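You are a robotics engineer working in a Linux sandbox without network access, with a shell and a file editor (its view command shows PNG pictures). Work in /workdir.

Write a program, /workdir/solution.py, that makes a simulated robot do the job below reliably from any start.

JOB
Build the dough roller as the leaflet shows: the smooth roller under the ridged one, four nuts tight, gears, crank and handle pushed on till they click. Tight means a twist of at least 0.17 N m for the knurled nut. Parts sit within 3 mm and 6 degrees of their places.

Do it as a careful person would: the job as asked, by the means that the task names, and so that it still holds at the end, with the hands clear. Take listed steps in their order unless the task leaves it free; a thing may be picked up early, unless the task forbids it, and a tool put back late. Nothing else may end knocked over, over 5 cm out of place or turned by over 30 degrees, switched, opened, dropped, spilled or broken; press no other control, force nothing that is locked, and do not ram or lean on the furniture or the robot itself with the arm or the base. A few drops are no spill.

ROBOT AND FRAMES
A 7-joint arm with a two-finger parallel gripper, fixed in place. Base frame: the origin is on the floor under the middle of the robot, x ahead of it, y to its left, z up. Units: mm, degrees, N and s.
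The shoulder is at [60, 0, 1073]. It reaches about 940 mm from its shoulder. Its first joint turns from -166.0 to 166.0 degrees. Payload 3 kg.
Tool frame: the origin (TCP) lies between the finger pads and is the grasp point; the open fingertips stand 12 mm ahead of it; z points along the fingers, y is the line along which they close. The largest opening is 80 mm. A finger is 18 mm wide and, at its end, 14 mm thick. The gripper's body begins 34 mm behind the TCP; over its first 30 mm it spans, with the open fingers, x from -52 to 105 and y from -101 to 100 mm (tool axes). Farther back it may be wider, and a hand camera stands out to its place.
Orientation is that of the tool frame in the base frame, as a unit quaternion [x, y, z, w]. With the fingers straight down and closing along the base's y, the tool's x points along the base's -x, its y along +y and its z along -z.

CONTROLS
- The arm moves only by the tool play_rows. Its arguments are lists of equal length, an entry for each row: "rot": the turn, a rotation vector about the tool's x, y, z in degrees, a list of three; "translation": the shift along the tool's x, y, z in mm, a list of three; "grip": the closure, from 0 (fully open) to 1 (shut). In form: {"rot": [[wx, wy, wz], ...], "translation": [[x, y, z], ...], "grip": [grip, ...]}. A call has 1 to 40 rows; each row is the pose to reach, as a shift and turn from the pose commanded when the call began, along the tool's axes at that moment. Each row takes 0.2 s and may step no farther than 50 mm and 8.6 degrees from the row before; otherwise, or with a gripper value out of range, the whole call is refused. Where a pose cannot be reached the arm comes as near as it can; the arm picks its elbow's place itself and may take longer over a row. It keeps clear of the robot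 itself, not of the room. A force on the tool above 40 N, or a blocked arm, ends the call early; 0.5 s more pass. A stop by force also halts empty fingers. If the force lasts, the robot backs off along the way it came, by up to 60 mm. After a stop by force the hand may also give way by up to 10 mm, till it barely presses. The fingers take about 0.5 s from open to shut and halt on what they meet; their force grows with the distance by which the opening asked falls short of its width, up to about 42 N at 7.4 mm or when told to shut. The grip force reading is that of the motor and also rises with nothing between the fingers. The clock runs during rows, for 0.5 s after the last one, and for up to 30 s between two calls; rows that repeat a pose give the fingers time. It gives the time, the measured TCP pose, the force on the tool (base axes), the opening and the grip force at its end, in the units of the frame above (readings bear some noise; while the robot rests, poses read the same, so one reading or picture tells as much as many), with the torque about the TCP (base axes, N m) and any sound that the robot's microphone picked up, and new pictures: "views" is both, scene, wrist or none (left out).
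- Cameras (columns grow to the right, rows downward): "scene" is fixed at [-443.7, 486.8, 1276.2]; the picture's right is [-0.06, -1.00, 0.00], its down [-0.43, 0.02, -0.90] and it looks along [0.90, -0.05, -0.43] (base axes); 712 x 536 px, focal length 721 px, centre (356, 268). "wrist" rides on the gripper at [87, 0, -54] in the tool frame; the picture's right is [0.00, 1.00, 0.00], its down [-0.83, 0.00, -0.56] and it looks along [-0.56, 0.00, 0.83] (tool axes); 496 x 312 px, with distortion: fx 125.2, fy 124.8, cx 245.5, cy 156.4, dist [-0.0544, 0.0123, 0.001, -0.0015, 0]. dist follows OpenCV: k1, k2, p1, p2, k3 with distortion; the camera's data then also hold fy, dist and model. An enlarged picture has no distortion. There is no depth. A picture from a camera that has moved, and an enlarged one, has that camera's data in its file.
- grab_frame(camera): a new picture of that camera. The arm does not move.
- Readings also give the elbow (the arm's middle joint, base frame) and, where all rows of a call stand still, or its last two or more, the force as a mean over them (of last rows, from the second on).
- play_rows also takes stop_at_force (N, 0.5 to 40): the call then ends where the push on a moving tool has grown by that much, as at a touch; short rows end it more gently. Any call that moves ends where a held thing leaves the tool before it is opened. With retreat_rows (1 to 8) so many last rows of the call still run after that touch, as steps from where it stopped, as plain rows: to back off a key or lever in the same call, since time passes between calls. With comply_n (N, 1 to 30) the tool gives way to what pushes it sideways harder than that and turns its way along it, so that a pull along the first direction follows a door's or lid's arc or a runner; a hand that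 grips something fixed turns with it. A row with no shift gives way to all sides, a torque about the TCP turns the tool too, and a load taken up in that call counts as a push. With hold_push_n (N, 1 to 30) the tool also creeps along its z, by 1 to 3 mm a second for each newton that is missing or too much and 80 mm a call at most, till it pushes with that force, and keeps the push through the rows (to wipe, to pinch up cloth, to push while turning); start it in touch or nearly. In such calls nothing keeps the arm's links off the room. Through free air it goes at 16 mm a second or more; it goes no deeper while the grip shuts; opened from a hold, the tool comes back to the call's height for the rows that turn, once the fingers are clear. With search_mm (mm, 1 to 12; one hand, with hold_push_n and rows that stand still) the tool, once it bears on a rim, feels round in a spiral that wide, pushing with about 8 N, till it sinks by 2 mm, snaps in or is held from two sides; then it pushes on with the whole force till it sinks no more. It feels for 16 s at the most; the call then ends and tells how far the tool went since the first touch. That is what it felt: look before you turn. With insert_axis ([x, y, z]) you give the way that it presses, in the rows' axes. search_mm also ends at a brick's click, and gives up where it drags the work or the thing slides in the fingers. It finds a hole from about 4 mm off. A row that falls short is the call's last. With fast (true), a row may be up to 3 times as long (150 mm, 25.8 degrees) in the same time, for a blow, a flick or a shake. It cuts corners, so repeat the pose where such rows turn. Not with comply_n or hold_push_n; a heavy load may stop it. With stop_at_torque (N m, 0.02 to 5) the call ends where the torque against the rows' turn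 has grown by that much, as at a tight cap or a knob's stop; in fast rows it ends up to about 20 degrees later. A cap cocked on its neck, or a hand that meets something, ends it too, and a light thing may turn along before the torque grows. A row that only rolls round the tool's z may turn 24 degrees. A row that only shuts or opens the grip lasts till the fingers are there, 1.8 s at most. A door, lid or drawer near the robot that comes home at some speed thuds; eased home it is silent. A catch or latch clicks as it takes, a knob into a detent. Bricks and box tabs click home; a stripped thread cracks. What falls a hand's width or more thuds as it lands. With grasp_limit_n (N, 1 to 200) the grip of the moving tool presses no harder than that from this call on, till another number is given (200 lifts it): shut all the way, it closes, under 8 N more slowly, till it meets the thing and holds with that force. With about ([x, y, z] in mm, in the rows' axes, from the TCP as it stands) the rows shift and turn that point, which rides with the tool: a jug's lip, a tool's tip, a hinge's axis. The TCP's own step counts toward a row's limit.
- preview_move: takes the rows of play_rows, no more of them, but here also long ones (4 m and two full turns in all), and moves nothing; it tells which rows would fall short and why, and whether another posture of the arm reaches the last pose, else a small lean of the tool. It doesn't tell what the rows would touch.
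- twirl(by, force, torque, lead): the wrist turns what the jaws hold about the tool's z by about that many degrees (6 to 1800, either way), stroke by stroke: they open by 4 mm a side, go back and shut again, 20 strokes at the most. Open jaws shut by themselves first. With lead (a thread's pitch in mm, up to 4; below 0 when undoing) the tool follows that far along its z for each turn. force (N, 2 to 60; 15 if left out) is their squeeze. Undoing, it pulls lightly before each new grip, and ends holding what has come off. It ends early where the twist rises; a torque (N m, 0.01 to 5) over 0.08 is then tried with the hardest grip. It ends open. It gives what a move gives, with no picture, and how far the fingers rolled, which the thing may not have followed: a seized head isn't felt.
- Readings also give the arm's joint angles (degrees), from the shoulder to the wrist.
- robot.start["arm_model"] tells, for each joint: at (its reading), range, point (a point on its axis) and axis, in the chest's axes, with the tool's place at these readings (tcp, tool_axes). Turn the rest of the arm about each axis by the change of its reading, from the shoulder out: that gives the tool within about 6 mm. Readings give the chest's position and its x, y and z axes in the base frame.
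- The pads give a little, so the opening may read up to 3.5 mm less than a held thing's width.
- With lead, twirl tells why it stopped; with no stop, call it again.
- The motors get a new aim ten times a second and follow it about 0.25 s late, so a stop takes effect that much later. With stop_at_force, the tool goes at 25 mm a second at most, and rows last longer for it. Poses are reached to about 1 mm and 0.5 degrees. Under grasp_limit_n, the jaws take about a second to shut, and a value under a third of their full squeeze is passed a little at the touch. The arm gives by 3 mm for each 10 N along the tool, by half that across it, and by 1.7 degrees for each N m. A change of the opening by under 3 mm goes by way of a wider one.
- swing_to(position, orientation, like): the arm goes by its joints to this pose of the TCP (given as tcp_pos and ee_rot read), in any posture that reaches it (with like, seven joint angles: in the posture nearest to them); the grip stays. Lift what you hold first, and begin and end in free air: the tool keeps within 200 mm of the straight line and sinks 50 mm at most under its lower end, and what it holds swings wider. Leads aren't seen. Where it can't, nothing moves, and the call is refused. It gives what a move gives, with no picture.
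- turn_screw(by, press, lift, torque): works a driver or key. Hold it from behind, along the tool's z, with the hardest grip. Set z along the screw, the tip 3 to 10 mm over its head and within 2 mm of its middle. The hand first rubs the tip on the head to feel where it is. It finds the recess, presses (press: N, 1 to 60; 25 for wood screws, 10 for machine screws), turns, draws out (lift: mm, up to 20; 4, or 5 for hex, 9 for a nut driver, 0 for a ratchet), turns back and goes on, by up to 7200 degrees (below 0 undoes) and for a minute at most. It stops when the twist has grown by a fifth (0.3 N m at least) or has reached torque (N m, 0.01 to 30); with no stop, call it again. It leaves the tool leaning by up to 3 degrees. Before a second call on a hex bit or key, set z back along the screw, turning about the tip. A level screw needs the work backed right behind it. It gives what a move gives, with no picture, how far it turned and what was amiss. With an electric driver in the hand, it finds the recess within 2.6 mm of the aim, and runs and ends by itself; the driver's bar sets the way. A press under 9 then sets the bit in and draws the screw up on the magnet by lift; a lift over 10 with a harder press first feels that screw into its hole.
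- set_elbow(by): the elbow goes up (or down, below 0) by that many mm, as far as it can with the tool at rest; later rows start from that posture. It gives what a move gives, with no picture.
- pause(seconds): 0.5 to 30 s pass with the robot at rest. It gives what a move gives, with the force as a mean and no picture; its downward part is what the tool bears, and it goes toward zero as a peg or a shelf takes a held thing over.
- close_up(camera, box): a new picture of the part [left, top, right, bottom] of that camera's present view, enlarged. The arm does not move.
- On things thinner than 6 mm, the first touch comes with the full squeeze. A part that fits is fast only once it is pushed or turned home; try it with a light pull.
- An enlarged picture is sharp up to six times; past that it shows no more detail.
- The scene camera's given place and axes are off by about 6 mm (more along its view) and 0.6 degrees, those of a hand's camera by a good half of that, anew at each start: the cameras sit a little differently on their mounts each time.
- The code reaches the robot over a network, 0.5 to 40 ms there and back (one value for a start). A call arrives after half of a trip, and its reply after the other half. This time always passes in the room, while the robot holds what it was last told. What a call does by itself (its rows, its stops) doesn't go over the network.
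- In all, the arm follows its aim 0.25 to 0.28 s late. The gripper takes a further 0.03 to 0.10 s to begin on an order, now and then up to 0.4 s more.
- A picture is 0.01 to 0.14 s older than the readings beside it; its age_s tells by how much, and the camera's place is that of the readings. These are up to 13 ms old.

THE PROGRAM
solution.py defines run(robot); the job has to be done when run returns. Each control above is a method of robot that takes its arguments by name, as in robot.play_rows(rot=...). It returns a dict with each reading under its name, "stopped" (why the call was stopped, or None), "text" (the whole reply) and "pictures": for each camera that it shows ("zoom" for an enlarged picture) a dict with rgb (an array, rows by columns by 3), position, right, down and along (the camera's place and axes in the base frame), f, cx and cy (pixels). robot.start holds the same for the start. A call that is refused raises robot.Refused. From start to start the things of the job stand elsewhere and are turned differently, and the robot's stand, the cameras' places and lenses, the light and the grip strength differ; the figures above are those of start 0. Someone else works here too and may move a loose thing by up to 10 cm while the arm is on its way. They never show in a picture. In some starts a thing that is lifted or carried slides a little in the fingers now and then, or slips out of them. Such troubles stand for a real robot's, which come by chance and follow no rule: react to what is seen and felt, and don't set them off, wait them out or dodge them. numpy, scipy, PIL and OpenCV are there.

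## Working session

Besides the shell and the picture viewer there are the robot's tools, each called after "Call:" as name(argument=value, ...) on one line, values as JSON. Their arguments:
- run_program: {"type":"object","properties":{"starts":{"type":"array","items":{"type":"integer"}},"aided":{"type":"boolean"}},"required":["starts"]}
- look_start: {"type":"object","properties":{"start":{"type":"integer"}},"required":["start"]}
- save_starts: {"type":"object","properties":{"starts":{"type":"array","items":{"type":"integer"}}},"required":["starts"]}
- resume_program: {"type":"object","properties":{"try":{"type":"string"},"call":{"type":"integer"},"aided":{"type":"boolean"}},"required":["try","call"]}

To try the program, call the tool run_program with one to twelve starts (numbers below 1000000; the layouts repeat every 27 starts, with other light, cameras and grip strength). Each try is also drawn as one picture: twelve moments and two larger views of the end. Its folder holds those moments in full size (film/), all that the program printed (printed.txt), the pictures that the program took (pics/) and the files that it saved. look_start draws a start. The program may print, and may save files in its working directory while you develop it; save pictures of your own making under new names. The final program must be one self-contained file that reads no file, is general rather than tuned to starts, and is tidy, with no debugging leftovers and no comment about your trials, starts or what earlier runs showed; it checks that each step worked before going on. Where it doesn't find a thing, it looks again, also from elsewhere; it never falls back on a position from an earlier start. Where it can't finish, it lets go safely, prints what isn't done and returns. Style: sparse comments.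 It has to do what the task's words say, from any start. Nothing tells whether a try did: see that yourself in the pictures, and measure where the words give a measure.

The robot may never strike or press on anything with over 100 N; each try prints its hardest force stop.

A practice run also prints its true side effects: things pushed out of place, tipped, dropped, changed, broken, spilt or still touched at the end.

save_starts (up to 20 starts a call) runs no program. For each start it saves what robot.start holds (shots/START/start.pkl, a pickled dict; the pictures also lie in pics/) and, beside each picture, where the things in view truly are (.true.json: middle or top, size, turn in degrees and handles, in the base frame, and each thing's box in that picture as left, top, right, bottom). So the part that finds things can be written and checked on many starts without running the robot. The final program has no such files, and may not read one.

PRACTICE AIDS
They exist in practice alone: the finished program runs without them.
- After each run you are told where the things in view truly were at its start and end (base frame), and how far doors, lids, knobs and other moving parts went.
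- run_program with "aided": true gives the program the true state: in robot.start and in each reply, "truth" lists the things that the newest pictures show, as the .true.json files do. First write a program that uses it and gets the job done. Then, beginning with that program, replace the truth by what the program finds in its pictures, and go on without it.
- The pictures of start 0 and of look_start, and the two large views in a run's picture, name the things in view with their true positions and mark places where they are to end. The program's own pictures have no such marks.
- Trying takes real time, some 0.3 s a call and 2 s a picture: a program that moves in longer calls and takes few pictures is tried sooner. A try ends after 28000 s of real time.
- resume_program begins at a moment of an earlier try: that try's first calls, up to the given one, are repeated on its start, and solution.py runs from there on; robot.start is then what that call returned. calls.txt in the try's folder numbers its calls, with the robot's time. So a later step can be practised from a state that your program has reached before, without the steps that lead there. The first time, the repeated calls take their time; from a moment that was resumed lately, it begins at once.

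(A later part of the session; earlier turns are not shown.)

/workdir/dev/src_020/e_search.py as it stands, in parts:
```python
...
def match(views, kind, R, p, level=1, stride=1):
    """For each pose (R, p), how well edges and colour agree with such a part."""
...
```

Call:
run_program(starts=[7,10,11,17,18,29,33,36,41,46])

```text
start 7: the program ran to its end; ended at 1589 s after 620 calls; force stops 0; side effects: none; picture: runs/020_start7/film.png
truly, at the start (base frame, mm): feed block middle [264.0, 733.0, 790.0], turned 158.0 degrees; outlet ramp middle [404.0, 599.0, 777.0], turned -166.0 degrees; tall block middle [182.0, 623.0, 779.0], turned -71.0 degrees; tall block middle [113.0, 512.0, 779.0], turned 110.0 degrees; middle block middle [23.0, 559.0, 761.0], turned -125.0 degrees; middle block middle [449.0, 514.0, 773.0], turned -6.0 degrees; cap block middle [240.0, 366.0, 764.0], turned 75.0 degrees; cap block middle [376.0, 450.0, 764.0], turned -28.0 degrees; smooth roller middle [388.0, 252.0, 774.0], turned -135.0 degrees; ridged roller middle [555.0, 85.0, 774.0], turned -135.0 degrees; guard plate middle [281.0, 549.0, 772.0], turned -45.0 degrees; gear middle [658.0, 126.0, 772.0], turned -135.0 degrees; gear middle [711.0, 179.0, 772.0], turned -135.0 degrees; roller crank middle [748.0, 101.0, 771.0], turned -135.0 degrees; crank handle middle [698.0, 34.0, 767.0], turned -135.0 degrees; knurled nut middle [647.0, 313.0, 759.0], turned 120.0 degrees
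truly, at the end (base frame, mm): feed block middle [538.0, 396.0, 806.0], turned 135.0 degrees; outlet ramp middle [470.0, 328.0, 793.0], turned -45.0 degrees; tall block middle [450.0, 414.0, 795.0], turned -45.0 degrees; tall block middle [556.0, 308.0, 795.0], turned -45.0 degrees; middle block middle [450.0, 414.0, 844.0], turned -45.0 degrees; middle block middle [556.0, 308.0, 844.0], turned -45.0 degrees; cap block middle [450.0, 415.0, 877.0], turned 134.0 degrees; cap block middle [556.0, 308.0, 877.0], turned -45.0 degrees; smooth roller middle [514.0, 351.0, 823.0], turned 45.0 degrees; ridged roller middle [508.0, 357.0, 865.0], turned -135.0 degrees; guard plate middle [503.0, 362.0, 902.0], turned -45.0 degrees; gear middle [569.0, 295.0, 823.0], turned 45.0 degrees; gear middle [569.0, 295.0, 865.0], turned -135.0 degrees; roller crank middle [583.0, 268.0, 804.0], turned -135.0 degrees; crank handle middle [588.0, 249.0, 781.0], turned 45.0 degrees; knurled nut middle [431.0, 396.0, 899.0], turned 121.0 degrees

start 10: the program ran to its end; ended at 1748 s after 759 calls; force stops 0; side effects: none; picture: runs/020_start10/film.png
truly, at the start (base frame, mm): feed block middle [216.0, 484.0, 790.0], turned -47.0 degrees; outlet ramp middle [566.0, 530.0, 777.0], turned 132.0 degrees; tall block middle [319.0, 452.0, 779.0], turned 118.0 degrees; tall block middle [202.0, 605.0, 767.0], turned -62.0 degrees; middle block middle [415.0, 356.0, 773.0], turned 127.0 degrees; middle block middle [473.0, 405.0, 773.0], turned 47.0 degrees; cap block middle [382.0, 396.0, 764.0], turned 168.0 degrees; cap block middle [486.0, 300.0, 764.0], turned -143.0 degrees; smooth roller middle [494.0, 217.0, 774.0], turned -135.0 degrees; ridged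 roller middle [661.0, 50.0, 774.0], turned -135.0 degrees; guard plate middle [387.0, 514.0, 772.0], turned -45.0 degrees; gear middle [764.0, 91.0, 772.0], turned -135.0 degrees; gear middle [817.0, 144.0, 772.0], turned -135.0 degrees; roller crank middle [855.0, 66.0, 771.0], turned -135.0 degrees; crank handle middle [804.0, -1.0, 767.0], turned -135.0 degrees; knurled nut middle [742.0, 265.0, 759.0], turned 72.0 degrees
truly, at the end (base frame, mm): feed block middle [644.0, 360.0, 806.0], turned -45.0 degrees; outlet ramp middle [576.0, 293.0, 793.0], turned -45.0 degrees; tall block middle [557.0, 379.0, 795.0], turned 135.0 degrees; tall block middle [663.0, 272.0, 795.0], turned 135.0 degrees; middle block middle [557.0, 379.0, 844.0], turned 135.0 degrees; middle block middle [662.0, 273.0, 844.0], turned 135.0 degrees; cap block middle [662.0, 273.0, 877.0], turned 135.0 degrees; cap block middle [557.0, 380.0, 877.0], turned 134.0 degrees; smooth roller middle [620.0, 315.0, 823.0], turned 45.0 degrees; ridged roller middle [614.0, 322.0, 865.0], turned -135.0 degrees; guard plate middle [610.0, 326.0, 902.0], turned -45.0 degrees; gear middle [676.0, 260.0, 823.0], turned 45.0 degrees; gear middle [675.0, 260.0, 865.0], turned -135.0 degrees; roller crank middle [685.0, 229.0, 808.0], turned -135.0 degrees; crank handle middle [685.0, 205.0, 790.0], turned 45.0 degrees; knurled nut middle [682.0, 292.0, 900.0], turned -142.0 degrees

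start 11: the program ran to its end; ended at 2498 s after 1145 calls; force stops 0; side effects: none; picture: runs/020_start11/film.png
truly, at the start (base frame, mm): feed block middle [183.0, 768.0, 787.0], turned 164.0 degrees; outlet ramp middle [371.0, 643.0, 777.0], turned 64.0 degrees; tall block middle [89.0, 671.0, 775.0], turned 63.0 degrees; tall block middle [320.0, 744.0, 779.0], turned 48.0 degrees; middle block middle [136.0, 506.0, 773.0], turned 145.0 degrees; middle block middle [225.0, 379.0, 773.0], turned 42.0 degrees; cap block middle [112.0, 576.0, 764.0], turned -149.0 degrees; cap block middle [341.0, 499.0, 764.0], turned -65.0 degrees; smooth roller middle [352.0, 287.0, 774.0], turned -135.0 degrees; ridged roller middle [520.0, 120.0, 774.0], turned -135.0 degrees; guard plate middle [245.0, 585.0, 772.0], turned -45.0 degrees; gear middle [622.0, 161.0, 772.0], turned -135.0 degrees; gear middle [675.0, 214.0, 772.0], turned -135.0 degrees; roller crank middle [713.0, 137.0, 771.0], turned -135.0 degrees; crank handle middle [662.0, 69.0, 767.0], turned -135.0 degrees; knurled nut middle [541.0, 275.0, 759.0], turned 57.0 degrees
truly, at the end (base frame, mm): feed block middle [502.0, 430.0, 806.0], turned 135.0 degrees; outlet ramp middle [434.0, 362.0, 793.0], turned -45.0 degrees; tall block middle [521.0, 343.0, 795.0], turned 135.0 degrees; tall block middle [414.0, 449.0, 795.0], turned -45.0 degrees; middle block middle [415.0, 449.0, 844.0], turned 135.0 degrees; middle block middle [520.0, 343.0, 844.0], turned -45.0 degrees; cap block middle [415.0, 449.0, 877.0], turned 135.0 degrees; cap block middle [521.0, 343.0, 877.0], turned -45.0 degrees; smooth roller middle [478.0, 386.0, 823.0], turned -135.0 degrees; ridged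 roller middle [472.0, 392.0, 865.0], turned -135.0 degrees; guard plate middle [468.0, 395.0, 902.0], turned -45.0 degrees; gear middle [534.0, 330.0, 823.0], turned 45.0 degrees; gear middle [534.0, 330.0, 865.0], turned -135.0 degrees; roller crank middle [540.0, 296.0, 817.0], turned -135.0 degrees; crank handle middle [535.0, 266.0, 810.0], turned 45.0 degrees; knurled nut middle [434.0, 469.0, 900.0], turned -57.0 degrees

start 17: the program ran to its end; ended at 1778 s after 812 calls; force stops 0; side effects: none; picture: runs/020_start17/film.png
truly, at the start (base frame, mm): feed block middle [312.0, 814.0, 790.0], turned -48.0 degrees; outlet ramp middle [489.0, 672.0, 777.0], turned -143.0 degrees; tall block middle [154.0, 760.0, 773.0], turned 67.0 degrees; tall block middle [153.0, 585.0, 779.0], turned -45.0 degrees; middle block middle [141.0, 619.0, 773.0], turned 131.0 degrees; middle block middle [90.0, 702.0, 761.0], turned 147.0 degrees; cap block middle [40.0, 619.0, 760.0], turned 17.0 degrees; cap block middle [379.0, 533.0, 764.0], turned 88.0 degrees; smooth roller middle [388.0, 323.0, 774.0], turned -135.0 degrees; ridged roller middle [555.0, 156.0, 774.0], turned -135.0 degrees; guard plate middle [281.0, 620.0, 772.0], turned -45.0 degrees; gear middle [658.0, 197.0, 772.0], turned -135.0 degrees; gear middle [711.0, 250.0, 772.0], turned -135.0 degrees; roller crank middle [748.0, 172.0, 771.0], turned -135.0 degrees; crank handle middle [698.0, 105.0, 767.0], turned -135.0 degrees; knurled nut middle [527.0, 568.0, 759.0], turned -65.0 degrees
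truly, at the end (base frame, mm): feed block middle [538.0, 466.0, 806.0], turned -45.0 degrees; outlet ramp middle [470.0, 399.0, 793.0], turned -45.0 degrees; tall block middle [557.0, 379.0, 795.0], turned 135.0 degrees; tall block middle [452.0, 486.0, 795.0], turned -45.0 degrees; middle block middle [451.0, 485.0, 844.0], turned 135.0 degrees; middle block middle [556.0, 379.0, 844.0], turned 134.0 degrees; cap block middle [450.0, 486.0, 877.0], turned -46.0 degrees; cap block middle [556.0, 379.0, 877.0], turned 135.0 degrees; smooth roller middle [514.0, 422.0, 823.0], turned -135.0 degrees; ridged roller middle [508.0, 428.0, 865.0], turned -135.0 degrees; guard plate middle [504.0, 432.0, 902.0], turned -45.0 degrees; gear middle [570.0, 366.0, 823.0], turned 45.0 degrees; gear middle [570.0, 366.0, 865.0], turned -135.0 degrees; roller crank middle [580.0, 335.0, 807.0], turned -135.0 degrees; crank handle middle [580.0, 311.0, 789.0], turned 45.0 degrees; knurled nut middle [470.0, 505.0, 900.0], turned -144.0 degrees

start 18: the program ran to its end; ended at 2025 s after 948 calls; force stops 0; side effects: none; picture: runs/020_start18/film.png
truly, at the start (base frame, mm): feed block middle [292.0, 743.0, 786.0], turned -2.0 degrees; outlet ramp middle [540.0, 567.0, 777.0], turned 56.0 degrees; tall block middle [114.0, 568.0, 774.0], turned 76.0 degrees; tall block middle [223.0, 620.0, 779.0], turned -121.0 degrees; middle block middle [210.0, 473.0, 773.0], turned 108.0 degrees; middle block middle [487.0, 687.0, 773.0], turned 27.0 degrees; cap block middle [286.0, 429.0, 764.0], turned -59.0 degrees; cap block middle [366.0, 373.0, 764.0], turned -45.0 degrees; smooth roller middle [459.0, 252.0, 774.0], turned -135.0 degrees; ridged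 roller middle [626.0, 85.0, 774.0], turned -135.0 degrees; guard plate middle [351.0, 549.0, 772.0], turned -45.0 degrees; gear middle [728.0, 126.0, 772.0], turned -135.0 degrees; gear middle [781.0, 179.0, 772.0], turned -135.0 degrees; roller crank middle [819.0, 101.0, 771.0], turned -135.0 degrees; crank handle middle [769.0, 34.0, 767.0], turned -135.0 degrees; knurled nut middle [718.0, 233.0, 759.0], turned 156.0 degrees
truly, at the end (base frame, mm): feed block middle [608.0, 396.0, 806.0], turned -45.0 degrees; outlet ramp middle [540.0, 328.0, 793.0], turned -45.0 degrees; tall block middle [521.0, 415.0, 795.0], turned -45.0 degrees; tall block middle [627.0, 309.0, 795.0], turned 135.0 degrees; middle block middle [626.0, 309.0, 844.0], turned -45.0 degrees; middle block middle [521.0, 415.0, 844.0], turned -45.0 degrees; cap block middle [627.0, 308.0, 877.0], turned -45.0 degrees; cap block middle [522.0, 415.0, 877.0], turned -45.0 degrees; smooth roller middle [584.0, 351.0, 823.0], turned -135.0 degrees; ridged roller middle [579.0, 357.0, 865.0], turned -135.0 degrees; guard plate middle [574.0, 362.0, 902.0], turned -45.0 degrees; gear middle [640.0, 296.0, 823.0], turned 45.0 degrees; gear middle [640.0, 295.0, 865.0], turned -135.0 degrees; roller crank middle [650.0, 266.0, 807.0], turned -135.0 degrees; crank handle middle [651.0, 242.0, 788.0], turned 45.0 degrees; knurled nut middle [502.0, 396.0, 900.0], turned 127.0 degrees

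start 29: the program ran to its end; ended at 2596 s after 1289 calls; force stops 0; side effects: none; picture: runs/020_start29/film.png
truly, at the start (base frame, mm): feed block middle [407.0, 631.0, 790.0], turned -4.0 degrees; outlet ramp middle [499.0, 557.0, 777.0], turned 45.0 degrees; tall block middle [103.0, 448.0, 779.0], turned -72.0 degrees; tall block middle [166.0, 647.0, 748.0], turned -3.0 degrees; middle block middle [515.0, 451.0, 773.0], turned -170.0 degrees; middle block middle [191.0, 403.0, 773.0], turned -103.0 degrees; cap block middle [260.0, 337.0, 764.0], turned -45.0 degrees; cap block middle [346.0, 539.0, 764.0], turned -175.0 degrees; smooth roller middle [388.0, 181.0, 774.0], turned -135.0 degrees; ridged roller middle [555.0, 14.0, 774.0], turned -135.0 degrees; guard plate middle [281.0, 479.0, 772.0], turned -45.0 degrees; gear middle [658.0, 55.0, 772.0], turned -135.0 degrees; gear middle [711.0, 108.0, 772.0], turned -135.0 degrees; roller crank middle [748.0, 31.0, 771.0], turned -135.0 degrees; crank handle middle [698.0, -37.0, 767.0], turned -135.0 degrees; knurled nut middle [614.0, 133.0, 759.0], turned -122.0 degrees
truly, at the end (base frame, mm): feed block middle [537.0, 325.0, 806.0], turned -45.0 degrees; outlet ramp middle [469.0, 257.0, 793.0], turned -45.0 degrees; tall block middle [450.0, 345.0, 795.0], turned -45.0 degrees; tall block middle [557.0, 238.0, 795.0], turned -45.0 degrees; middle block middle [450.0, 345.0, 844.0], turned 135.0 degrees; middle block middle [556.0, 238.0, 844.0], turned 134.0 degrees; cap block middle [451.0, 345.0, 877.0], turned -46.0 degrees; cap block middle [555.0, 238.0, 877.0], turned 135.0 degrees; smooth roller middle [514.0, 280.0, 823.0], turned 44.0 degrees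; ridged roller middle [507.0, 287.0, 865.0], turned -136.0 degrees; guard plate middle [503.0, 291.0, 902.0], turned -46.0 degrees; gear middle [569.0, 224.0, 823.0], turned 44.0 degrees; gear middle [568.0, 224.0, 865.0], turned -136.0 degrees; roller crank middle [566.0, 181.0, 761.0], turned 59.0 degrees; crank handle middle [698.0, -37.0, 767.0], turned -135.0 degrees; knurled nut middle [431.0, 325.0, 900.0], turned -156.0 degrees
Stopped: the roller crank was not found. Not done: roller crank, crank handle.

start 33: the program ran to its end; ended at 2366 s after 1642 calls; force stops 0; side effects: none; picture: runs/020_start33/film.png
truly, at the start (base frame, mm): feed block middle [425.0, 697.0, 790.0], turned 150.0 degrees; outlet ramp middle [544.0, 623.0, 777.0], turned -85.0 degrees; tall block middle [205.0, 578.0, 775.0], turned 39.0 degrees; tall block middle [174.0, 503.0, 779.0], turned 57.0 degrees; middle block middle [463.0, 394.0, 773.0], turned -100.0 degrees; middle block middle [293.0, 674.0, 768.0], turned -161.0 degrees; cap block middle [337.0, 410.0, 764.0], turned 120.0 degrees; cap block middle [354.0, 337.0, 764.0], turned -178.0 degrees; smooth roller middle [494.0, 217.0, 774.0], turned -135.0 degrees; ridged roller middle [661.0, 50.0, 774.0], turned -135.0 degrees; guard plate middle [387.0, 514.0, 772.0], turned -45.0 degrees; gear middle [764.0, 91.0, 772.0], turned -135.0 degrees; gear middle [817.0, 144.0, 772.0], turned -135.0 degrees; roller crank middle [855.0, 66.0, 771.0], turned -135.0 degrees; crank handle middle [804.0, -1.0, 767.0], turned -135.0 degrees; knurled nut middle [683.0, 465.0, 759.0], turned -54.0 degrees
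truly, at the end (base frame, mm): feed block middle [644.0, 359.0, 806.0], turned 136.0 degrees; outlet ramp middle [576.0, 292.0, 793.0], turned -44.0 degrees; tall block middle [557.0, 379.0, 795.0], turned 135.0 degrees; tall block middle [662.0, 273.0, 795.0], turned -45.0 degrees; middle block middle [663.0, 273.0, 844.0], turned -45.0 degrees; middle block middle [557.0, 379.0, 844.0], turned 135.0 degrees; cap block middle [556.0, 380.0, 877.0], turned 135.0 degrees; cap block middle [662.0, 273.0, 877.0], turned 135.0 degrees; smooth roller middle [621.0, 315.0, 823.0], turned -135.0 degrees; ridged roller middle [615.0, 320.0, 865.0], turned -135.0 degrees; guard plate middle [610.0, 327.0, 902.0], turned -45.0 degrees; gear middle [763.0, 89.0, 772.0], turned -135.0 degrees; gear middle [816.0, 142.0, 772.0], turned -135.0 degrees; roller crank middle [855.0, 66.0, 771.0], turned -135.0 degrees; crank handle middle [804.0, -2.0, 767.0], turned -135.0 degrees; knurled nut middle [702.0, 119.0, 759.0], turned -24.0 degrees
Stopped: a nut did not get tight. Not done: knurled nut, knurled nut, knurled nut, knurled nut, gear, gear, roller crank, crank handle.

start 36: the program ran to its end; ended at 1754 s after 783 calls; force stops 0; side effects: none; picture: runs/020_start36/film.png
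truly, at the start (base frame, mm): feed block middle [447.0, 620.0, 790.0], turned -48.0 degrees; outlet ramp middle [597.0, 507.0, 777.0], turned 65.0 degrees; tall block middle [182.0, 653.0, 748.0], turned -121.0 degrees; tall block middle [174.0, 516.0, 779.0], turned -31.0 degrees; middle block middle [388.0, 364.0, 773.0], turned 149.0 degrees; middle block middle [305.0, 313.0, 773.0], turned -46.0 degrees; cap block middle [242.0, 407.0, 764.0], turned 41.0 degrees; cap block middle [81.0, 572.0, 752.0], turned -130.0 degrees; smooth roller middle [423.0, 217.0, 774.0], turned -135.0 degrees; ridged roller middle [590.0, 50.0, 774.0], turned -135.0 degrees; guard plate middle [316.0, 514.0, 772.0], turned -45.0 degrees; gear middle [693.0, 91.0, 772.0], turned -135.0 degrees; gear middle [746.0, 144.0, 772.0], turned -135.0 degrees; roller crank middle [784.0, 66.0, 771.0], turned -135.0 degrees; crank handle middle [733.0, -1.0, 767.0], turned -135.0 degrees; knurled nut middle [803.0, -78.0, 747.0], turned 12.0 degrees
truly, at the end (base frame, mm): feed block middle [572.0, 361.0, 806.0], turned -45.0 degrees; outlet ramp middle [504.0, 293.0, 793.0], turned -45.0 degrees; tall block middle [591.0, 274.0, 795.0], turned -45.0 degrees; tall block middle [485.0, 380.0, 795.0], turned 135.0 degrees; middle block middle [591.0, 273.0, 844.0], turned 135.0 degrees; middle block middle [485.0, 380.0, 844.0], turned -45.0 degrees; cap block middle [592.0, 273.0, 877.0], turned -45.0 degrees; cap block middle [486.0, 380.0, 877.0], turned -46.0 degrees; smooth roller middle [549.0, 316.0, 823.0], turned 45.0 degrees; ridged roller middle [543.0, 322.0, 865.0], turned -135.0 degrees; guard plate middle [539.0, 326.0, 902.0], turned -45.0 degrees; gear middle [604.0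, 260.0, 823.0], turned 45.0 degrees; gear middle [605.0, 260.0, 865.0], turned -135.0 degrees; roller crank middle [618.0, 233.0, 804.0], turned -135.0 degrees; crank handle middle [622.0, 213.0, 781.0], turned 45.0 degrees; knurled nut middle [611.0, 293.0, 900.0], turned 37.0 degrees

start 41: the program ran to its end; ended at 3116 s after 1903 calls; force stops 0; side effects: none; picture: runs/020_start41/film.png
truly, at the start (base frame, mm): feed block middle [259.0, 764.0, 790.0], turned -123.0 degrees; outlet ramp middle [342.0, 702.0, 777.0], turned 94.0 degrees; tall block middle [98.0, 583.0, 779.0], turned -96.0 degrees; tall block middle [206.0, 845.0, 777.0], turned -161.0 degrees; middle block middle [171.0, 403.0, 773.0], turned -122.0 degrees; middle block middle [24.0, 673.0, 761.0], turned -52.0 degrees; cap block middle [308.0, 522.0, 764.0], turned 179.0 degrees; cap block middle [452.0, 658.0, 764.0], turned -1.0 degrees; smooth roller middle [317.0, 323.0, 774.0], turned -135.0 degrees; ridged roller middle [484.0, 156.0, 774.0], turned -135.0 degrees; guard plate middle [210.0, 620.0, 772.0], turned -45.0 degrees; gear middle [587.0, 197.0, 772.0], turned -135.0 degrees; gear middle [640.0, 250.0, 772.0], turned -135.0 degrees; roller crank middle [678.0, 172.0, 771.0], turned -135.0 degrees; crank handle middle [627.0, 105.0, 767.0], turned -135.0 degrees; knurled nut middle [607.0, 355.0, 759.0], turned 161.0 degrees
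truly, at the end (base frame, mm): feed block middle [467.0, 467.0, 806.0], turned -46.0 degrees; outlet ramp middle [399.0, 400.0, 793.0], turned -45.0 degrees; tall block middle [380.0, 488.0, 795.0], turned -45.0 degrees; tall block middle [486.0, 380.0, 795.0], turned 135.0 degrees; middle block middle [486.0, 380.0, 844.0], turned -45.0 degrees; middle block middle [381.0, 486.0, 844.0], turned -45.0 degrees; cap block middle [485.0, 380.0, 877.0], turned 135.0 degrees; cap block middle [379.0, 487.0, 877.0], turned -46.0 degrees; smooth roller middle [444.0, 423.0, 823.0], turned 45.0 degrees; guard plate middle [433.0, 434.0, 902.0], turned -46.0 degrees; gear middle [499.0, 367.0, 823.0], turned 45.0 degrees; gear middle [499.0, 367.0, 865.0], turned -135.0 degrees; roller crank middle [522.0, 349.0, 802.0], turned 45.0 degrees; crank handle middle [537.0, 340.0, 777.0], turned -135.0 degrees; knurled nut middle [466.0, 361.0, 900.0], turned 130.0 degrees; knurled nut middle [505.0, 399.0, 900.0], turned 64.0 degrees

start 46: the program ran to its end; ended at 2929 s after 1885 calls; force stops 0; side effects: none; picture: runs/020_start46/film.png
truly, at the start (base frame, mm): feed block middle [169.0, 815.0, 762.0], turned 15.0 degrees; outlet ramp middle [200.0, 538.0, 777.0], turned 164.0 degrees; tall block middle [133.0, 659.0, 779.0], turned 65.0 degrees; tall block middle [71.0, 697.0, 767.0], turned -25.0 degrees; middle block middle [278.0, 414.0, 773.0], turned 116.0 degrees; middle block middle [89.0, 604.0, 773.0], turned -92.0 degrees; cap block middle [526.0, 576.0, 764.0], turned -173.0 degrees; cap block middle [341.0, 732.0, 764.0], turned 52.0 degrees; smooth roller middle [388.0, 323.0, 774.0], turned -135.0 degrees; ridged roller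 middle [555.0, 156.0, 774.0], turned -135.0 degrees; guard plate middle [280.0, 620.0, 772.0], turned -45.0 degrees; gear middle [658.0, 197.0, 772.0], turned -135.0 degrees; gear middle [711.0, 250.0, 772.0], turned -135.0 degrees; roller crank middle [748.0, 172.0, 771.0], turned -135.0 degrees; crank handle middle [698.0, 105.0, 767.0], turned -135.0 degrees; knurled nut middle [566.0, 248.0, 759.0], turned 103.0 degrees
truly, at the end (base frame, mm): feed block middle [537.0, 466.0, 806.0], turned -45.0 degrees; outlet ramp middle [470.0, 399.0, 793.0], turned -45.0 degrees; tall block middle [450.0, 485.0, 795.0], turned -45.0 degrees; tall block middle [556.0, 380.0, 795.0], turned -45.0 degrees; middle block middle [450.0, 485.0, 844.0], turned 135.0 degrees; middle block middle [557.0, 380.0, 844.0], turned -45.0 degrees; cap block middle [557.0, 379.0, 877.0], turned 136.0 degrees; cap block middle [451.0, 484.0, 877.0], turned 135.0 degrees; smooth roller middle [514.0, 422.0, 823.0], turned -135.0 degrees; ridged roller middle [509.0, 427.0, 865.0], turned -134.0 degrees; guard plate middle [503.0, 433.0, 902.0], turned -45.0 degrees; gear middle [657.0, 195.0, 772.0], turned -135.0 degrees; gear middle [710.0, 248.0, 772.0], turned -135.0 degrees; roller crank middle [749.0, 172.0, 771.0], turned -135.0 degrees; crank handle middle [698.0, 105.0, 767.0], turned -135.0 degrees; knurled nut middle [432.0, 466.0, 900.0], turned 86.0 degrees
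Stopped: a nut did not get tight. Not done: knurled nut, knurled nut, knurled nut, gear, gear, roller crank, crank handle.
```

```bash
cd /workdir/runs; for s in 7 10 11 17 18 29 33 36 41 46; do echo "== $s $(tail -1 020_start$s/log.txt | cut -c1-20) $(grep -c 'hardest press\|leant' 020_start$s/texts.txt)"; grep -E "TROUBLE|Traceback|stroke " 020_start$s/log.txt | cut -c1-110 | head -14; done
```

```text
== 7 [620 1589 1574] go [ 0
== 10 [759 1748 1732] go [ 0
[74 141 175] TROUBLE the outlet ramp slipped out
[159 296 272] TROUBLE the tall block slipped out
[202 376 326] TROUBLE the smooth roller slipped out
== 11 [1145 2498 2283] go  0
[54 104 150] TROUBLE the outlet ramp is not where it was
[896 1966 1879] TROUBLE a nut did not get tight
[916 1997 1896] TROUBLE the knurled nut did not go into its place
== 17 [812 1778 1810] go [ 0
== 18 [948 2025 1997] go [ 0
[44 79 138] TROUBLE the knurled nut is not where it was
[194 356 298] TROUBLE the middle block slipped out
[526 953 937] TROUBLE the roller crank is not where it was
[712 1511 1582] TROUBLE the knurled nut is not where it was
== 29 [1289 2596 2288] go  2
[71 133 170] TROUBLE the outlet ramp is not where it was
[92 180 201] TROUBLE the fingers did not get hold of the outlet ramp
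[204 376 312] TROUBLE the smooth roller slipped out
[344 647 576] TROUBLE the ridged roller did not go into its place
[394 722 625] TROUBLE the cap block slipped out
[794 1895 1820] TROUBLE the roller crank did not stay in its place
[892 2039 1917] TROUBLE the roller crank was not found
[946 2115 1972] TROUBLE the roller crank was not found
[1019 2218 2040] TROUBLE the roller crank was not found
[1086 2309 2104] TROUBLE the roller crank was not found
[1152 2400 2163] TROUBLE the roller crank was not found
[1222 2496 2226] TROUBLE the roller crank was not found
[1288 2587 2287] TROUBLE the roller crank was not found
== 33 [1642 2366 3117] go  0
[883 1385 1826] TROUBLE a nut did not get tight
[1641 2364 3117] TROUBLE a nut did not get tight
== 36 [783 1754 1649] go [ 0
[589 1301 1252] TROUBLE the knurled nut did not go into its place
== 41 [1903 3116 3507] go  0
[49 93 149] TROUBLE the knurled nut slipped out
== 46 [1885 2929 3571] go  0
[104 195 209] TROUBLE the feed block is not where it was
[135 252 246] TROUBLE the feed block is not where it was
[157 301 279] TROUBLE the feed block slipped out
[227 425 363] TROUBLE the tall block slipped out
[250 470 395] TROUBLE the tall block slipped out
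[1884 2927 3570] TROUBLE a nut did not get tight
```

```bash
cd /workdir/runs; for s in 7 10 11 17 18 29 33 36 41 46; do echo "$s grip $(grep -h '^grip_force' 020_start$s/texts.txt | sort -k2 -n | tail -50 | head -1) $(grep ' cinch' 020_start$s/log.txt | awk '{printf "%s ",$5}')"; done; grep -E "twirl|cinch|nut seen" 020_start33/log.txt | head -16 | cut -c1-560
```

```text
7 grip grip_force: 44.3 True True True True 
10 grip grip_force: 37.3 True True True True 
11 grip grip_force: 38.4 True True True False False True 
17 grip grip_force: 34.4 True True True True 
18 grip grip_force: 36.3 True True True True 
29 grip grip_force: 45.3 True True True True 
33 grip grip_force: 20.6 False False False False False False False 
36 grip grip_force: 33.4 True True True True 
41 grip grip_force: 26.6 False True False False True False True False False True 
46 grip grip_force: 22.5 False False False True False False False False 
[313 596 569]   twirl [-0.03  0.57 10.66] [-0.23  0.01 -0.05] 34.70 103.00 fingers rolled: 1100.0 | strokes: 7
[314 596 570]   nut seen 0.91 [-75.   -27.22 150.09] [ 0.03 -0.79 -8.57]
[316 674 674]   twirl [-0.18  0.43  9.57] [-0.08 -0.23 -0.07] 35.30 41.40 fingers rolled: 1045.0 | strokes: 8 | stopped: the twist at the wrist rose to the torque asked for
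[317 674 675]   nut seen 0.93 [-75.09 -27.23 147.59] [ 0.09 -0.65 -9.97]
[501 872 1030]   cinch False 92.70 [-0.06 -0.06 -0.1  -0.08  0.09  0.14  0.07  0.13  0.09  0.08  0.03  0.03  0.02 -0.01 -0.09 -0.08 -0.09 -0.05 -0.14  0.    0.12  0.14  0.11  0.09  0.08  0.07  0.05  0.01 -0.02 -0.02 -0.04 -0.07 -0.08
[503 943 1101]   twirl [0.89 0.07 8.96] [-0.04  0.09 -0.01] 35.30 103.60 fingers rolled: 911.0 | strokes: 7
[504 943 1102]   nut seen 0.93 [-75.2  -27.19 147.54] [-1.08 -0.26 -9.43]
[506 969 1133]   twirl [-0.1   0.5   9.57] [-0.04  0.04  0.22] 36.00 10.80 fingers rolled: 139.0 | strokes: 3 | stopped: the twist at the wrist rose to the torque asked for
[507 969 1134]   nut seen 0.95 [-74.93 -26.67 147.06] [  0.18  -0.17 -10.51]
[691 1165 1491]   cinch False 91.80 [ 0.03 -0.03 -0.07 -0.05 -0.08 -0.08  0.09  0.11  0.09  0.11  0.08  0.09  0.1   0.05 -0.03  0.02 -0.06 -0.06 -0.05 -0.09 -0.08  0.07  0.11  0.13  0.11  0.1   0.04  0.05  0.07  0.03  0.   -0.05 -0.05
[693 1184 1510]   twirl [1.1  0.   7.46] [-0.02  0.04 -0.12] 34.80 -74.40 fingers rolled: 2.0 | strokes: 2 | stopped: the twist at the wrist rose to the torque asked for
[694 1184 1510]   nut seen 0.91 [-75.05 -26.96 147.21] [-1.15  0.03 -8.26]
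[878 1379 1821]   cinch False 72.70 [ 0.1   0.09  0.09  0.1   0.07 -0.    0.02 -0.03 -0.02 -0.04 -0.06 -0.09 -0.07  0.11  0.13  0.11  0.11  0.09  0.08  0.07  0.06  0.01 -0.01  0.02 -0.04 -0.06 -0.08 -0.09  0.07  0.14  0.11  0.11  0.08
[885 1388 1828]   nut seen 0.92 [-74.87 -27.24 147.06] [ -1.23   0.34 -44.8 ]
[887 1422 1858]   twirl [ 0.39 -0.14  9.47] [-0.21 -0.17  0.11] 35.50 -29.90 fingers rolled: 133.0 | strokes: 5 | stopped: the twist at the wrist rose to the torque asked for
[888 1422 1858]   nut seen 0.93 [-75.19 -26.85 147.12] [ -0.58   0.29 -10.35]
```

```bash
cd /workdir/runs; for d in 01[4-8]_start*; do echo -n "$d:$(grep -h '^grip_force' $d/texts.txt | sort -k2 -n | tail -50 | head -1 | cut -d' ' -f2) "; done; echo; grep -h "PROBE" 01[0-7]_start*/log.txt | cut -c1-330 | head -30; grep -A16 "^#316 " 020_start33/texts.txt | cut -c1-200; cat /workdir/dev/x_nut.py | head -60
```

```text
014_start0:42.2 014_start1:21.3 014_start3:21.2 014_start5:22.1 014_start6:23.0 014_start7:44.3 014_start8:40.2 015_start0:42.2 015_start1:21.2 015_start14:21.2 015_start7:44.4 015_start8:40.2 015_start9:34.2 016_start10:37.1 016_start11:38.0 016_start12:0.0 016_start13:33.2 016_start15:39.1 016_start16:35.2 016_start4:35.1 016_start7:43.6 017_start13:33.5 017_start16:35.4 018_start10:37.4 018_start11:38.4 018_start12:39.4 018_start15:39.4 018_start17:34.4 018_start18:36.3 018_start4:35.4 018_start7:44.4 
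[390 965 2071] PROBE -1 ((-1.33 0.23) (-2.46 -0.02) (-3.79 -0.04) (-5.13 -0.20) (-6.72 -0.08) (-8.37 -0.15) (-9.65 -0.11) (-11.30 -0.21) (-12.70 -0.16) (-14.10 -0.05) (-15.82 -0.13) (-17.22 -0.08) (-18.93 -0.08) (-20.33 -0.04) (-21.87 -0.01) (-23.27 -0.05)) 
[313 715 1513] PROBE -1 ((-1.47 0.02) (-3.03 0.02) (-4.49 -0.01) (-5.73 -0.03) (-7.80 0.09) (-8.88 0.05) (-10.43 0.14) (-12.18 0.15) (-13.26 0.00) (-14.70 -0.01) (-16.03 -0.22) (-17.63 -0.02) (-19.16 -0.02) (-20.85 0.03) (-22.39 -0.12) (-23.83 -0.02)) 
[323 800 1691] PROBE 1 ((1.08 0.15) (2.48 0.22) (4.17 0.39)) 
#316 twirl {'by': 1800, 'lead': 1.0, 'torque': 0.17}
time_s: 674.1
tcp_pos: [537.3, 360.7, 909.6]
ee_rot: [0.004, 1.0, -0.002, 0.005]
wrist_force: [0.4, 0.5, 1.0]
mean force: [-0.22, -0.11, -0.07]
moment: [0.01, 0.01, -0.03]
grip_width: 35.3
grip_force: 0.1
joint angles: [28.5, 20.5, 9.0, 116.7, -5.4, 42.8, 41.4]
elbow: [218.1, 100.9, 1341.6]
chest position: [-0.1, 0.1, 1072.9]
chest axes: [[1.0, 0.0, 0.0], [0.0, 1.0, 0.0], [0.0, 0.0, 1.0]]
fingers rolled: 1045.0
strokes: 8
stopped: the twist at the wrist rose to the torque asked for
#317 close_up {'camera': 'wrist', 'box': [156.74500081849806, 149.3159237703694, 331.9791831954203, 259.5438772010141]}
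CONFIG = {16: 'ABCD', 13: 'DCBA', 15: 'BDAC'}


def nut_yaw(arm):
    r = arm.robot.grab_frame(camera='wrist')
    nuts = [t for t in r.get('truth') or [] if 'nut' in t['name']]
    nuts = [t for t in nuts if norm(np.array(t['centre']) - r['tcp_pos']) < 30] if 'tcp_pos' in r else [t for t in nuts if norm(np.array(t['centre']) - arm.reply['tcp_pos']) < 30]
    return (nuts[0]['yaw'], nuts[0]['centre'][2]) if nuts else None


def reading(arm, reads=5):
    ms = [arm.reply['moment'][2]]
    for _ in range(reads - 1):
        arm.take(arm.robot.pause(seconds=0.5))
        ms.append(arm.reply['moment'][2])
    return 'q7 %.1f m %+.2f sd %.2f w %.1f g %.0f fz %.1f' % (arm.q[6], np.mean(ms), np.std(ms), arm.width, arm.reply['grip_force'], arm.force[2])


def curve(arm, step, count):
    arm.grip(0)
    note('CURVE', step, reading(arm), nut_yaw(arm))
    for k in range(count):
        arm.play([arm.T @ pose(R=turn(Z, step))])
        note('   c', reading(arm), nut_yaw(arm), arm.heard)
    arm.grip(34)
    note('   open', nut_yaw(arm))


def spin_down(b, nut, calls=5, **kw):
    arm = b.arm
    for _ in range(calls):
        arm.take(arm.robot.twirl(**{**dict(by=1800, lead=PITCH, torque=NUT_TORQUE), **kw}))
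        note('  twirl', kw, arm.q[6], nut_yaw(arm), tail(arm))
        arm.aim_opening(max(arm.width, 32))
        twisted, rise = 'torque asked' in arm.text, b.nut_rise(nut)
        arm.shift((nut.middle[2] + rise + NUT_HOLD - arm.T[2, 3]) * Z, stop_at_force=6)
        if twisted:
            break


def rewind(arm, q7):
    arm.grip(36)
    arm.move(arm.T @ pose(R=turn(Z, q7 - arm.q[6])))


def configure(start):
    DEV['skip'] = (0, 1, 4, 7, 15, 16, 17, 18)
    todo = list(CONFIG[start])

    def tighten(b, nut):
        arm, what = b.arm, todo.pop(0)
        note('EXPERIMENT', what)
        spin_down(b, nut)
        rewind(arm, 20)
        if what == 'A':
            curve(arm, -3, 16)
            spin_down(b, nut, 2)
            spin_down(b, nut, 1)
        if what == 'B':
            curve(arm, 4, 20)
```

```bash
cd /workdir/runs; grep -A3 " cinch" 020_start33/log.txt | head -4 | cut -c1-420; echo; grep -A1 " cinch" 020_start7/log.txt | head -4 | cut -c1-420; ls -d 0*; grep -h "^grip_force" 020_start33/texts.txt | cut -d' ' -f2 | awk '$1>8' | awk 'NR%40==0' | tr '\n' ' '
```

```text
[501 872 1030]   cinch False 92.70 [-0.06 -0.06 -0.1  -0.08  0.09  0.14  0.07  0.13  0.09  0.08  0.03  0.03  0.02 -0.01 -0.09 -0.08 -0.09 -0.05 -0.14  0.    0.12  0.14  0.11  0.09  0.08  0.07  0.05  0.01 -0.02 -0.02 -0.04 -0.07 -0.08
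 -0.1  -0.01  0.1 ] [22.7 22.7 22.2 21.7 21.7 22.  22.6 22.6 22.9 22.9 23.  23.1 23.1 23.1 23.1 23.  22.6 22.3 22.3 21.9 22.  22.1 22.5 22.9 23.1 23.4 23.4 23.4 23.4 23.1 22.7 22.9 22.5 22.  21.7 21.7]
[503 943 1101]   twirl [0.89 0.07 8.96] [-0.04  0.09 -0.01] 35.30 103.60 fingers rolled: 911.0 | strokes: 7
[504 943 1102]   nut seen 0.93 [-75.2  -27.19 147.54] [-1.08 -0.26 -9.43]

[341 718 695]   cinch True 4.00 [0.14 0.2  0.24 0.35 0.23] [21.4 21.6 21.6 21.6 22.2]
[344 722 697] base now 0.89 698 [ 0.49 -0.79 -0.26  0.15] [0.1  0.2  0.23 0.11]
--
[397 941 928]   cinch True 0.60 [0.3  0.19 0.35 0.34 0.28] [21.6 21.6 21.7 22.  22.3]
002_start0
003_start2
004_start2
005_start11
005_start3
005_start4
005_start7
006_start4
007_start0
007_start1
007_start5
007_start8
008_start11
008_start14
008_start17
008_start19
008_start2
008_start3
008_start6
008_start9
009_start4
009_start7
010_start7
011_start7
012_start7
013_start7
014_start0
014_start1
014_start3
014_start5
014_start6
014_start7
014_start8
015_start0
015_start1
015_start14
015_start7
015_start8
015_start9
016_start10
016_start11
016_start12
016_start13
016_start15
016_start16
016_start4
016_start7
017_start13
017_start16
018_start10
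018_start11
018_start12
018_start15
018_start17
018_start18
018_start4
018_start7
019_start0
020_start10
020_start11
020_start17
020_start18
020_start29
020_start33
020_start36
020_start41
020_start46
020_start7
19.8 20.3 20.4 20.4 20.0 19.6 20.0 20.2 19.9 19.8 20.1 19.8 19.8 19.8 19.7 19.7 20.4 19.8 19.9 20.0 20.1 19.7 20.3 19.8 20.2 19.8 20.1 20.0 20.3 20.4 20.0 20.4 20.2 19.4 
```

```bash
cd /workdir/runs; sed -n 60,100p /workdir/dev/x_nut.py; for d in 017_start13 017_start16; do echo == $d; grep -E "EXPERIMENT|CURVE|   c |   open|twirl" $d/log.txt | python3 -c "
import sys,re
o=''
for l in sys.stdin:
    l=l.split('] ',1)[1].strip()
    if l.startswith('c '):
        m=re.match(r'c q7 (\S+) m (\S+) sd \S+ w (\S+) g \S+ fz \S+ (.*)',l); y=re.match(r'\((\S+)',m.group(4))
        o+=' %s/%s%s'%(m.group(2).replace('0.','.'),m.group(3)[1:],'@'+y.group(1)[:-3] if y else '')
    else: o+='\n'+l.replace('the twist at the wrist rose to the torque asked for','T').replace('fingers rolled','fr')[:110]
print(o)"; done
```

```text
            curve(arm, 4, 20)
            curve(arm, -3, 20)
        if what == 'C':
            spin_down(b, nut, 1, force=45)
            spin_down(b, nut, 1, force=45, torque=0.4)
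            rewind(arm, 20)
            curve(arm, -3, 20)
        if what == 'D':
            for torque in (0.3, 0.3, 0.5, None, None):
                rewind(arm, -30)
                arm.grip(0)
                arm.play(between(arm.T, arm.T @ pose(R=turn(Z, 90)), 30), **({'stop_at_torque': torque} if torque else {}))
                note('  roll', torque, reading(arm, 8), nut_yaw(arm), arm.heard, tail(arm)[:60])
            arm.grip(34)
            curve(arm, -3, 24)
        nut.tight = True
        arm.grip(34)
        arm.shift(50 * Z, 15)
    Builder.tighten = tighten
== 017_start13

EXPERIMENT D
twirl {} 105.00 None fr: 1090.0 | strokes: 7
twirl {} 96.30 None fr: 1070.0 | strokes: 7
twirl {} -9.00 None fr: 100.0 | strokes: 3 | stopped: T
CURVE -3 q7 59.6 m +0.12 sd 0.06 w 22.6 g 33 fz 0.2 None +.20/2.2 +.20/2.0 +.03/1.3 -.18/1.4 -.19/1.4 -.26/1.4 -.20/1.4 -.15/1.4 -.12/1.4 -.09/1.3 -.05/1.3 -.01/1.3 -.02/1.3 -.05/1.3 -.05/1.3 -.03/1.3 -.03/1.3 -.02/1.3 -.02/1.3 -.02/1.3 +.00/1.3 -.04/1.3 -.02/1.3 +.00/1.3
open None
EXPERIMENT C
twirl {} 99.60 (107.00 903.00) fr: 1010.0 | strokes: 7
twirl {} 100.40 (106.00 900.00) fr: 1080.0 | strokes: 7
twirl {} 9.60 (25.00 900.00) fr: 142.0 | strokes: 3 | stopped: T
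twirl {'force': 45} 21.90 (17.00 900.00) fr: 2.0 | strokes: 2 | stopped: T
twirl {'force': 45, 'torque': 0.4} -59.90 (8.00 900.00) fr: 275.0 | strokes: 8 | stopped: T
CURVE -3 q7 15.6 m -0.16 sd 0.07 w 22.0 g 33 fz 0.0 (8.00 900.00) -.20/2.4@9 -.13/2.5@9 -.19/2.7@10 -.10/2.8@10 -.06/3.0@10 -.07/3.3@11 +.07/2.8@11 +.07/2.8@11 +.01/2.7@11 +.08/2.5@11 +.10/2.2@10 +.15/1.8@10 +.07/1.5@10 -.15/1.5@11 -.21/1.6@13 -.15/1.6@16 -.15/1.5@19 -.12/1.5@22 -.09/1.5@25 -.09/1.5@29
open (29.00 900.00)
EXPERIMENT B
twirl {} 98.20 None fr: 1040.0 | strokes: 7
twirl {} 98.10 None fr: 1080.0 | strokes: 7
twirl {} -67.30 None fr: 242.0 | strokes: 4 | stopped: T
CURVE 4 q7 16.2 m +0.09 sd 0.06 w 21.8 g 33 fz 0.2 None +.12/1.8 +.14/1.8 +.20/1.8 +.21/1.8 +.25/1.5 +.18/2.4 +.19/2.6 +.11/2.7 +.06/2.8 +.03/3.4 -.05/3.1 -.07/2.7 -.13/2.4 -.26/2.0 -.02/1.3 +.21/1.4 +.24/2.1 +.19/2.1 +.14/2.8 +.13/3.2
open None
CURVE -3 q7 93.6 m +0.02 sd 0.02 w 22.9 g 33 fz 0.5 None +.08/2.7 +.10/2.3 +.15/2.3 +.20/2.3 +.07/1.4 -.11/1.4 -.21/1.5 -.15/1.5 -.20/1.5 -.12/1.5 -.13/1.4 -.10/1.4 -.04/1.4 -.09/1.4 -.09/1.4 -.04/1.4 -.08/1.4 -.01/1.4 -.02/1.4 -.03/1.4
open None
EXPERIMENT A
twirl {} 115.90 None fr: 1210.0 | strokes: 7
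twirl {} 6.10 None fr: 1023.0 | strokes: 8 | stopped: T
CURVE -3 q7 19.4 m -0.01 sd 0.04 w 23.1 g 33 fz 0.4 None -.03/2.8 -.01/2.9 +.08/2.6 +.09/2.4 +.14/1.5 -.06/1.4 -.05/1.4 -.01/1.4 -.04/1.4 -.01/1.4 -.04/1.4 -.01/1.4 -.02/1.4 -.02/1.4 -.03/1.4 +.03/1.4
open None
twirl {} -42.30 None fr: 341.0 | strokes: 6 | stopped: T
twirl {} 6.20 None fr: 108.0 | strokes: 3 | stopped: T
== 017_start16

EXPERIMENT A
twirl {} 101.20 None fr: 940.0 | strokes: 6
twirl {} 101.80 None fr: 900.0 | strokes: 6
twirl {} 63.30 None fr: 334.0 | strokes: 4 | stopped: T
CURVE -3 q7 21.1 m +0.09 sd 0.06 w 21.8 g 35 fz 0.0 None -.08/1.8 -.03/1.8 -.05/1.8 -.07/1.8 -.04/1.8 -.04/1.8 -.04/1.8 -.05/1.8 -.03/1.8 -.04/1.8 -.03/1.8 -.01/1.8 -.03/1.8 -.00/1.8 -.03/1.8 +.01/1.8
open None
twirl {} -25.40 None fr: 58.0 | strokes: 2 | stopped: T
twirl {} -65.60 None fr: 134.0 | strokes: 5 | stopped: T
EXPERIMENT B
twirl {} 103.70 (52.00 903.00) fr: 1080.0 | strokes: 7
twirl {} 104.00 (52.00 900.00) fr: 1080.0 | strokes: 7
twirl {} -50.30 (37.00 900.00) fr: 34.0 | strokes: 3 | stopped: T
CURVE 4 q7 17.3 m -0.12 sd 0.08 w 22.3 g 35 fz 0.1 (38.00 900.00) -.13/1.7@39 +.13/1.6@38 +.13/1.6@35 +.20/1.6@32 +.21/1.7@28 +.28/2.0@26 +.19/2.5@26 +.10/2.6@25 +.12/2.8@25 +.11/2.8@25 +.07/2.8@25 +.03/2.8@25 -.05/2.9@25 -.10/2.7@25 -.19/1.8@26 -.02/1.8@26 +.29/1.9@25 +.20/1.9@25 +.21/2.3@24 +.15/2.8@24
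open (24.00 900.00)
CURVE -3 q7 91.5 m +0.10 sd 0.07 w 22.7 g 35 fz 0.4 (24.00 900.00) +.10/2.6@24 +.22/2.1@24 +.23/1.8@23 +.02/1.5@23 -.15/1.5@24 -.24/1.5@25 -.21/2.3@25 -.26/2.4@26 -.18/2.8@27 -.11/2.6@27 -.11/2.9@28 -.09/3.0@28 -.03/3.0@28 -.01/3.0@29 -.02/3.0@29 +.06/2.8@29 +.11/2.5@29 +.14/2.7@29 +.17/2.1@28 +.23/1.6@28
open (28.00 900.00)
EXPERIMENT C
twirl {} 118.80 None fr: 1020.0 | strokes: 7
twirl {} 118.70 None fr: 900.0 | strokes: 6
twirl {} -11.30 None fr: 248.0 | strokes: 5 | stopped: T
twirl {'force': 45} 32.90 None fr: 2.0 | strokes: 2 | stopped: T
twirl {'force': 45, 'torque': 0.4} 43.60 None fr: 2.0 | strokes: 2 | stopped: T
CURVE -3 q7 21.2 m +0.04 sd 0.07 w 23.0 g 35 fz 0.3 None +.03/3.0 -.00/2.6 +.13/2.7 +.07/2.2 +.19/2.1 +.15/1.6 -.09/1.6 -.21/1.6 -.20/1.6 -.16/1.6 -.12/1.6 -.09/1.6 -.08/1.6 -.06/1.6 -.07/1.6 -.09/1.6 -.03/1.6 -.05/1.6 +.01/1.6 -.01/1.6
open None
EXPERIMENT D
twirl {} 118.80 None fr: 1120.0 | strokes: 7
twirl {} 118.80 None fr: 900.0 | strokes: 6
twirl {} -39.30 None fr: 544.0 | strokes: 7 | stopped: T
CURVE -3 q7 60.0 m +0.07 sd 0.06 w 21.6 g 35 fz 0.4 None -.15/1.6 -.16/1.6 -.19/1.6 -.23/1.6 -.14/1.6 -.12/1.6 -.08/1.6 -.09/1.6 -.07/1.6 -.06/1.6 -.05/1.6 -.01/1.6 -.04/1.6 -.00/1.6 -.03/1.6 +.01/1.6 +.00/1.6 +.01/1.6 +.01/1.6 +.01/1.6 +.01/1.6 +.00/1.6 +.00/1.6 -.01/1.6
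open None
```

```bash
cd /workdir/runs; grep -h "  roll" 017_start1[36]/log.txt | cut -c1-200; grep -A14 "stop_at_torque': 0.5" 017_start13/texts.txt | cut -c1-200 | head -16
```

```text
[260 629 1136]   roll 0.30 q7 -9.4 m -0.06 sd 0.04 w 21.9 g 33 fz 0.3 None  
[272 643 1176]   roll 0.30 q7 -7.8 m -0.04 sd 0.10 w 21.5 g 33 fz 0.5 None  
[284 664 1242]   roll 0.50 q7 57.1 m +0.16 sd 0.05 w 22.7 g 33 fz 0.9 None  
[296 684 1297]   roll None q7 60.1 m +0.15 sd 0.05 w 22.8 g 32 fz 0.3 None  
[308 704 1345]   roll None q7 59.9 m +0.17 sd 0.07 w 22.7 g 33 fz 0.7 None  
[830 1668 3819]   roll 0.30 q7 -26.6 m +0.08 sd 0.10 w 22.3 g 35 fz -0.3 None  
[842 1679 3857]   roll 0.30 q7 -29.9 m +0.17 sd 0.08 w 22.0 g 35 fz 0.1 None  
[854 1699 3921]   roll 0.50 q7 55.6 m -0.10 sd 0.09 w 21.8 g 35 fz -0.2 None  
[866 1719 3984]   roll None q7 59.7 m +0.14 sd 0.05 w 21.7 g 35 fz 0.6 None  
[878 1740 4041]   roll None q7 60.2 m +0.12 sd 0.08 w 21.3 g 35 fz 0.5 None  
#276 play_rows {'rot': (32, [0.0, -0.0, 90.0]), 'translation': (32, [0.0, 0.0, 0.0]), 'grip': (32, 1.0), 'stop_at_torque': 0.5}
time_s: 656.6
tcp_pos: [431.5, 396.2, 909.2]
ee_rot: [0.055, 0.998, -0.008, -0.006]
wrist_force: [0.0, -5.4, 1.3]
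mean force: [-0.07, -3.55, 0.78]
moment: [0.18, -0.08, 0.19]
grip_width: 22.7
grip_force: 32.7
joint angles: [32.5, 13.5, 14.4, 127.4, -5.3, 40.8, 56.9]
elbow: [177.9, 101.7, 1357.7]
joints allow a turn about the tool's z of: [60.0, -300.0]
chest position: [-0.1, -0.1, 1072.9]
chest axes: [[1.0, 0.0, 0.0], [0.0, 1.0, 0.0001], [0.0, -0.0001, 1.0]]
#277 pause {'seconds': 0.5}
```

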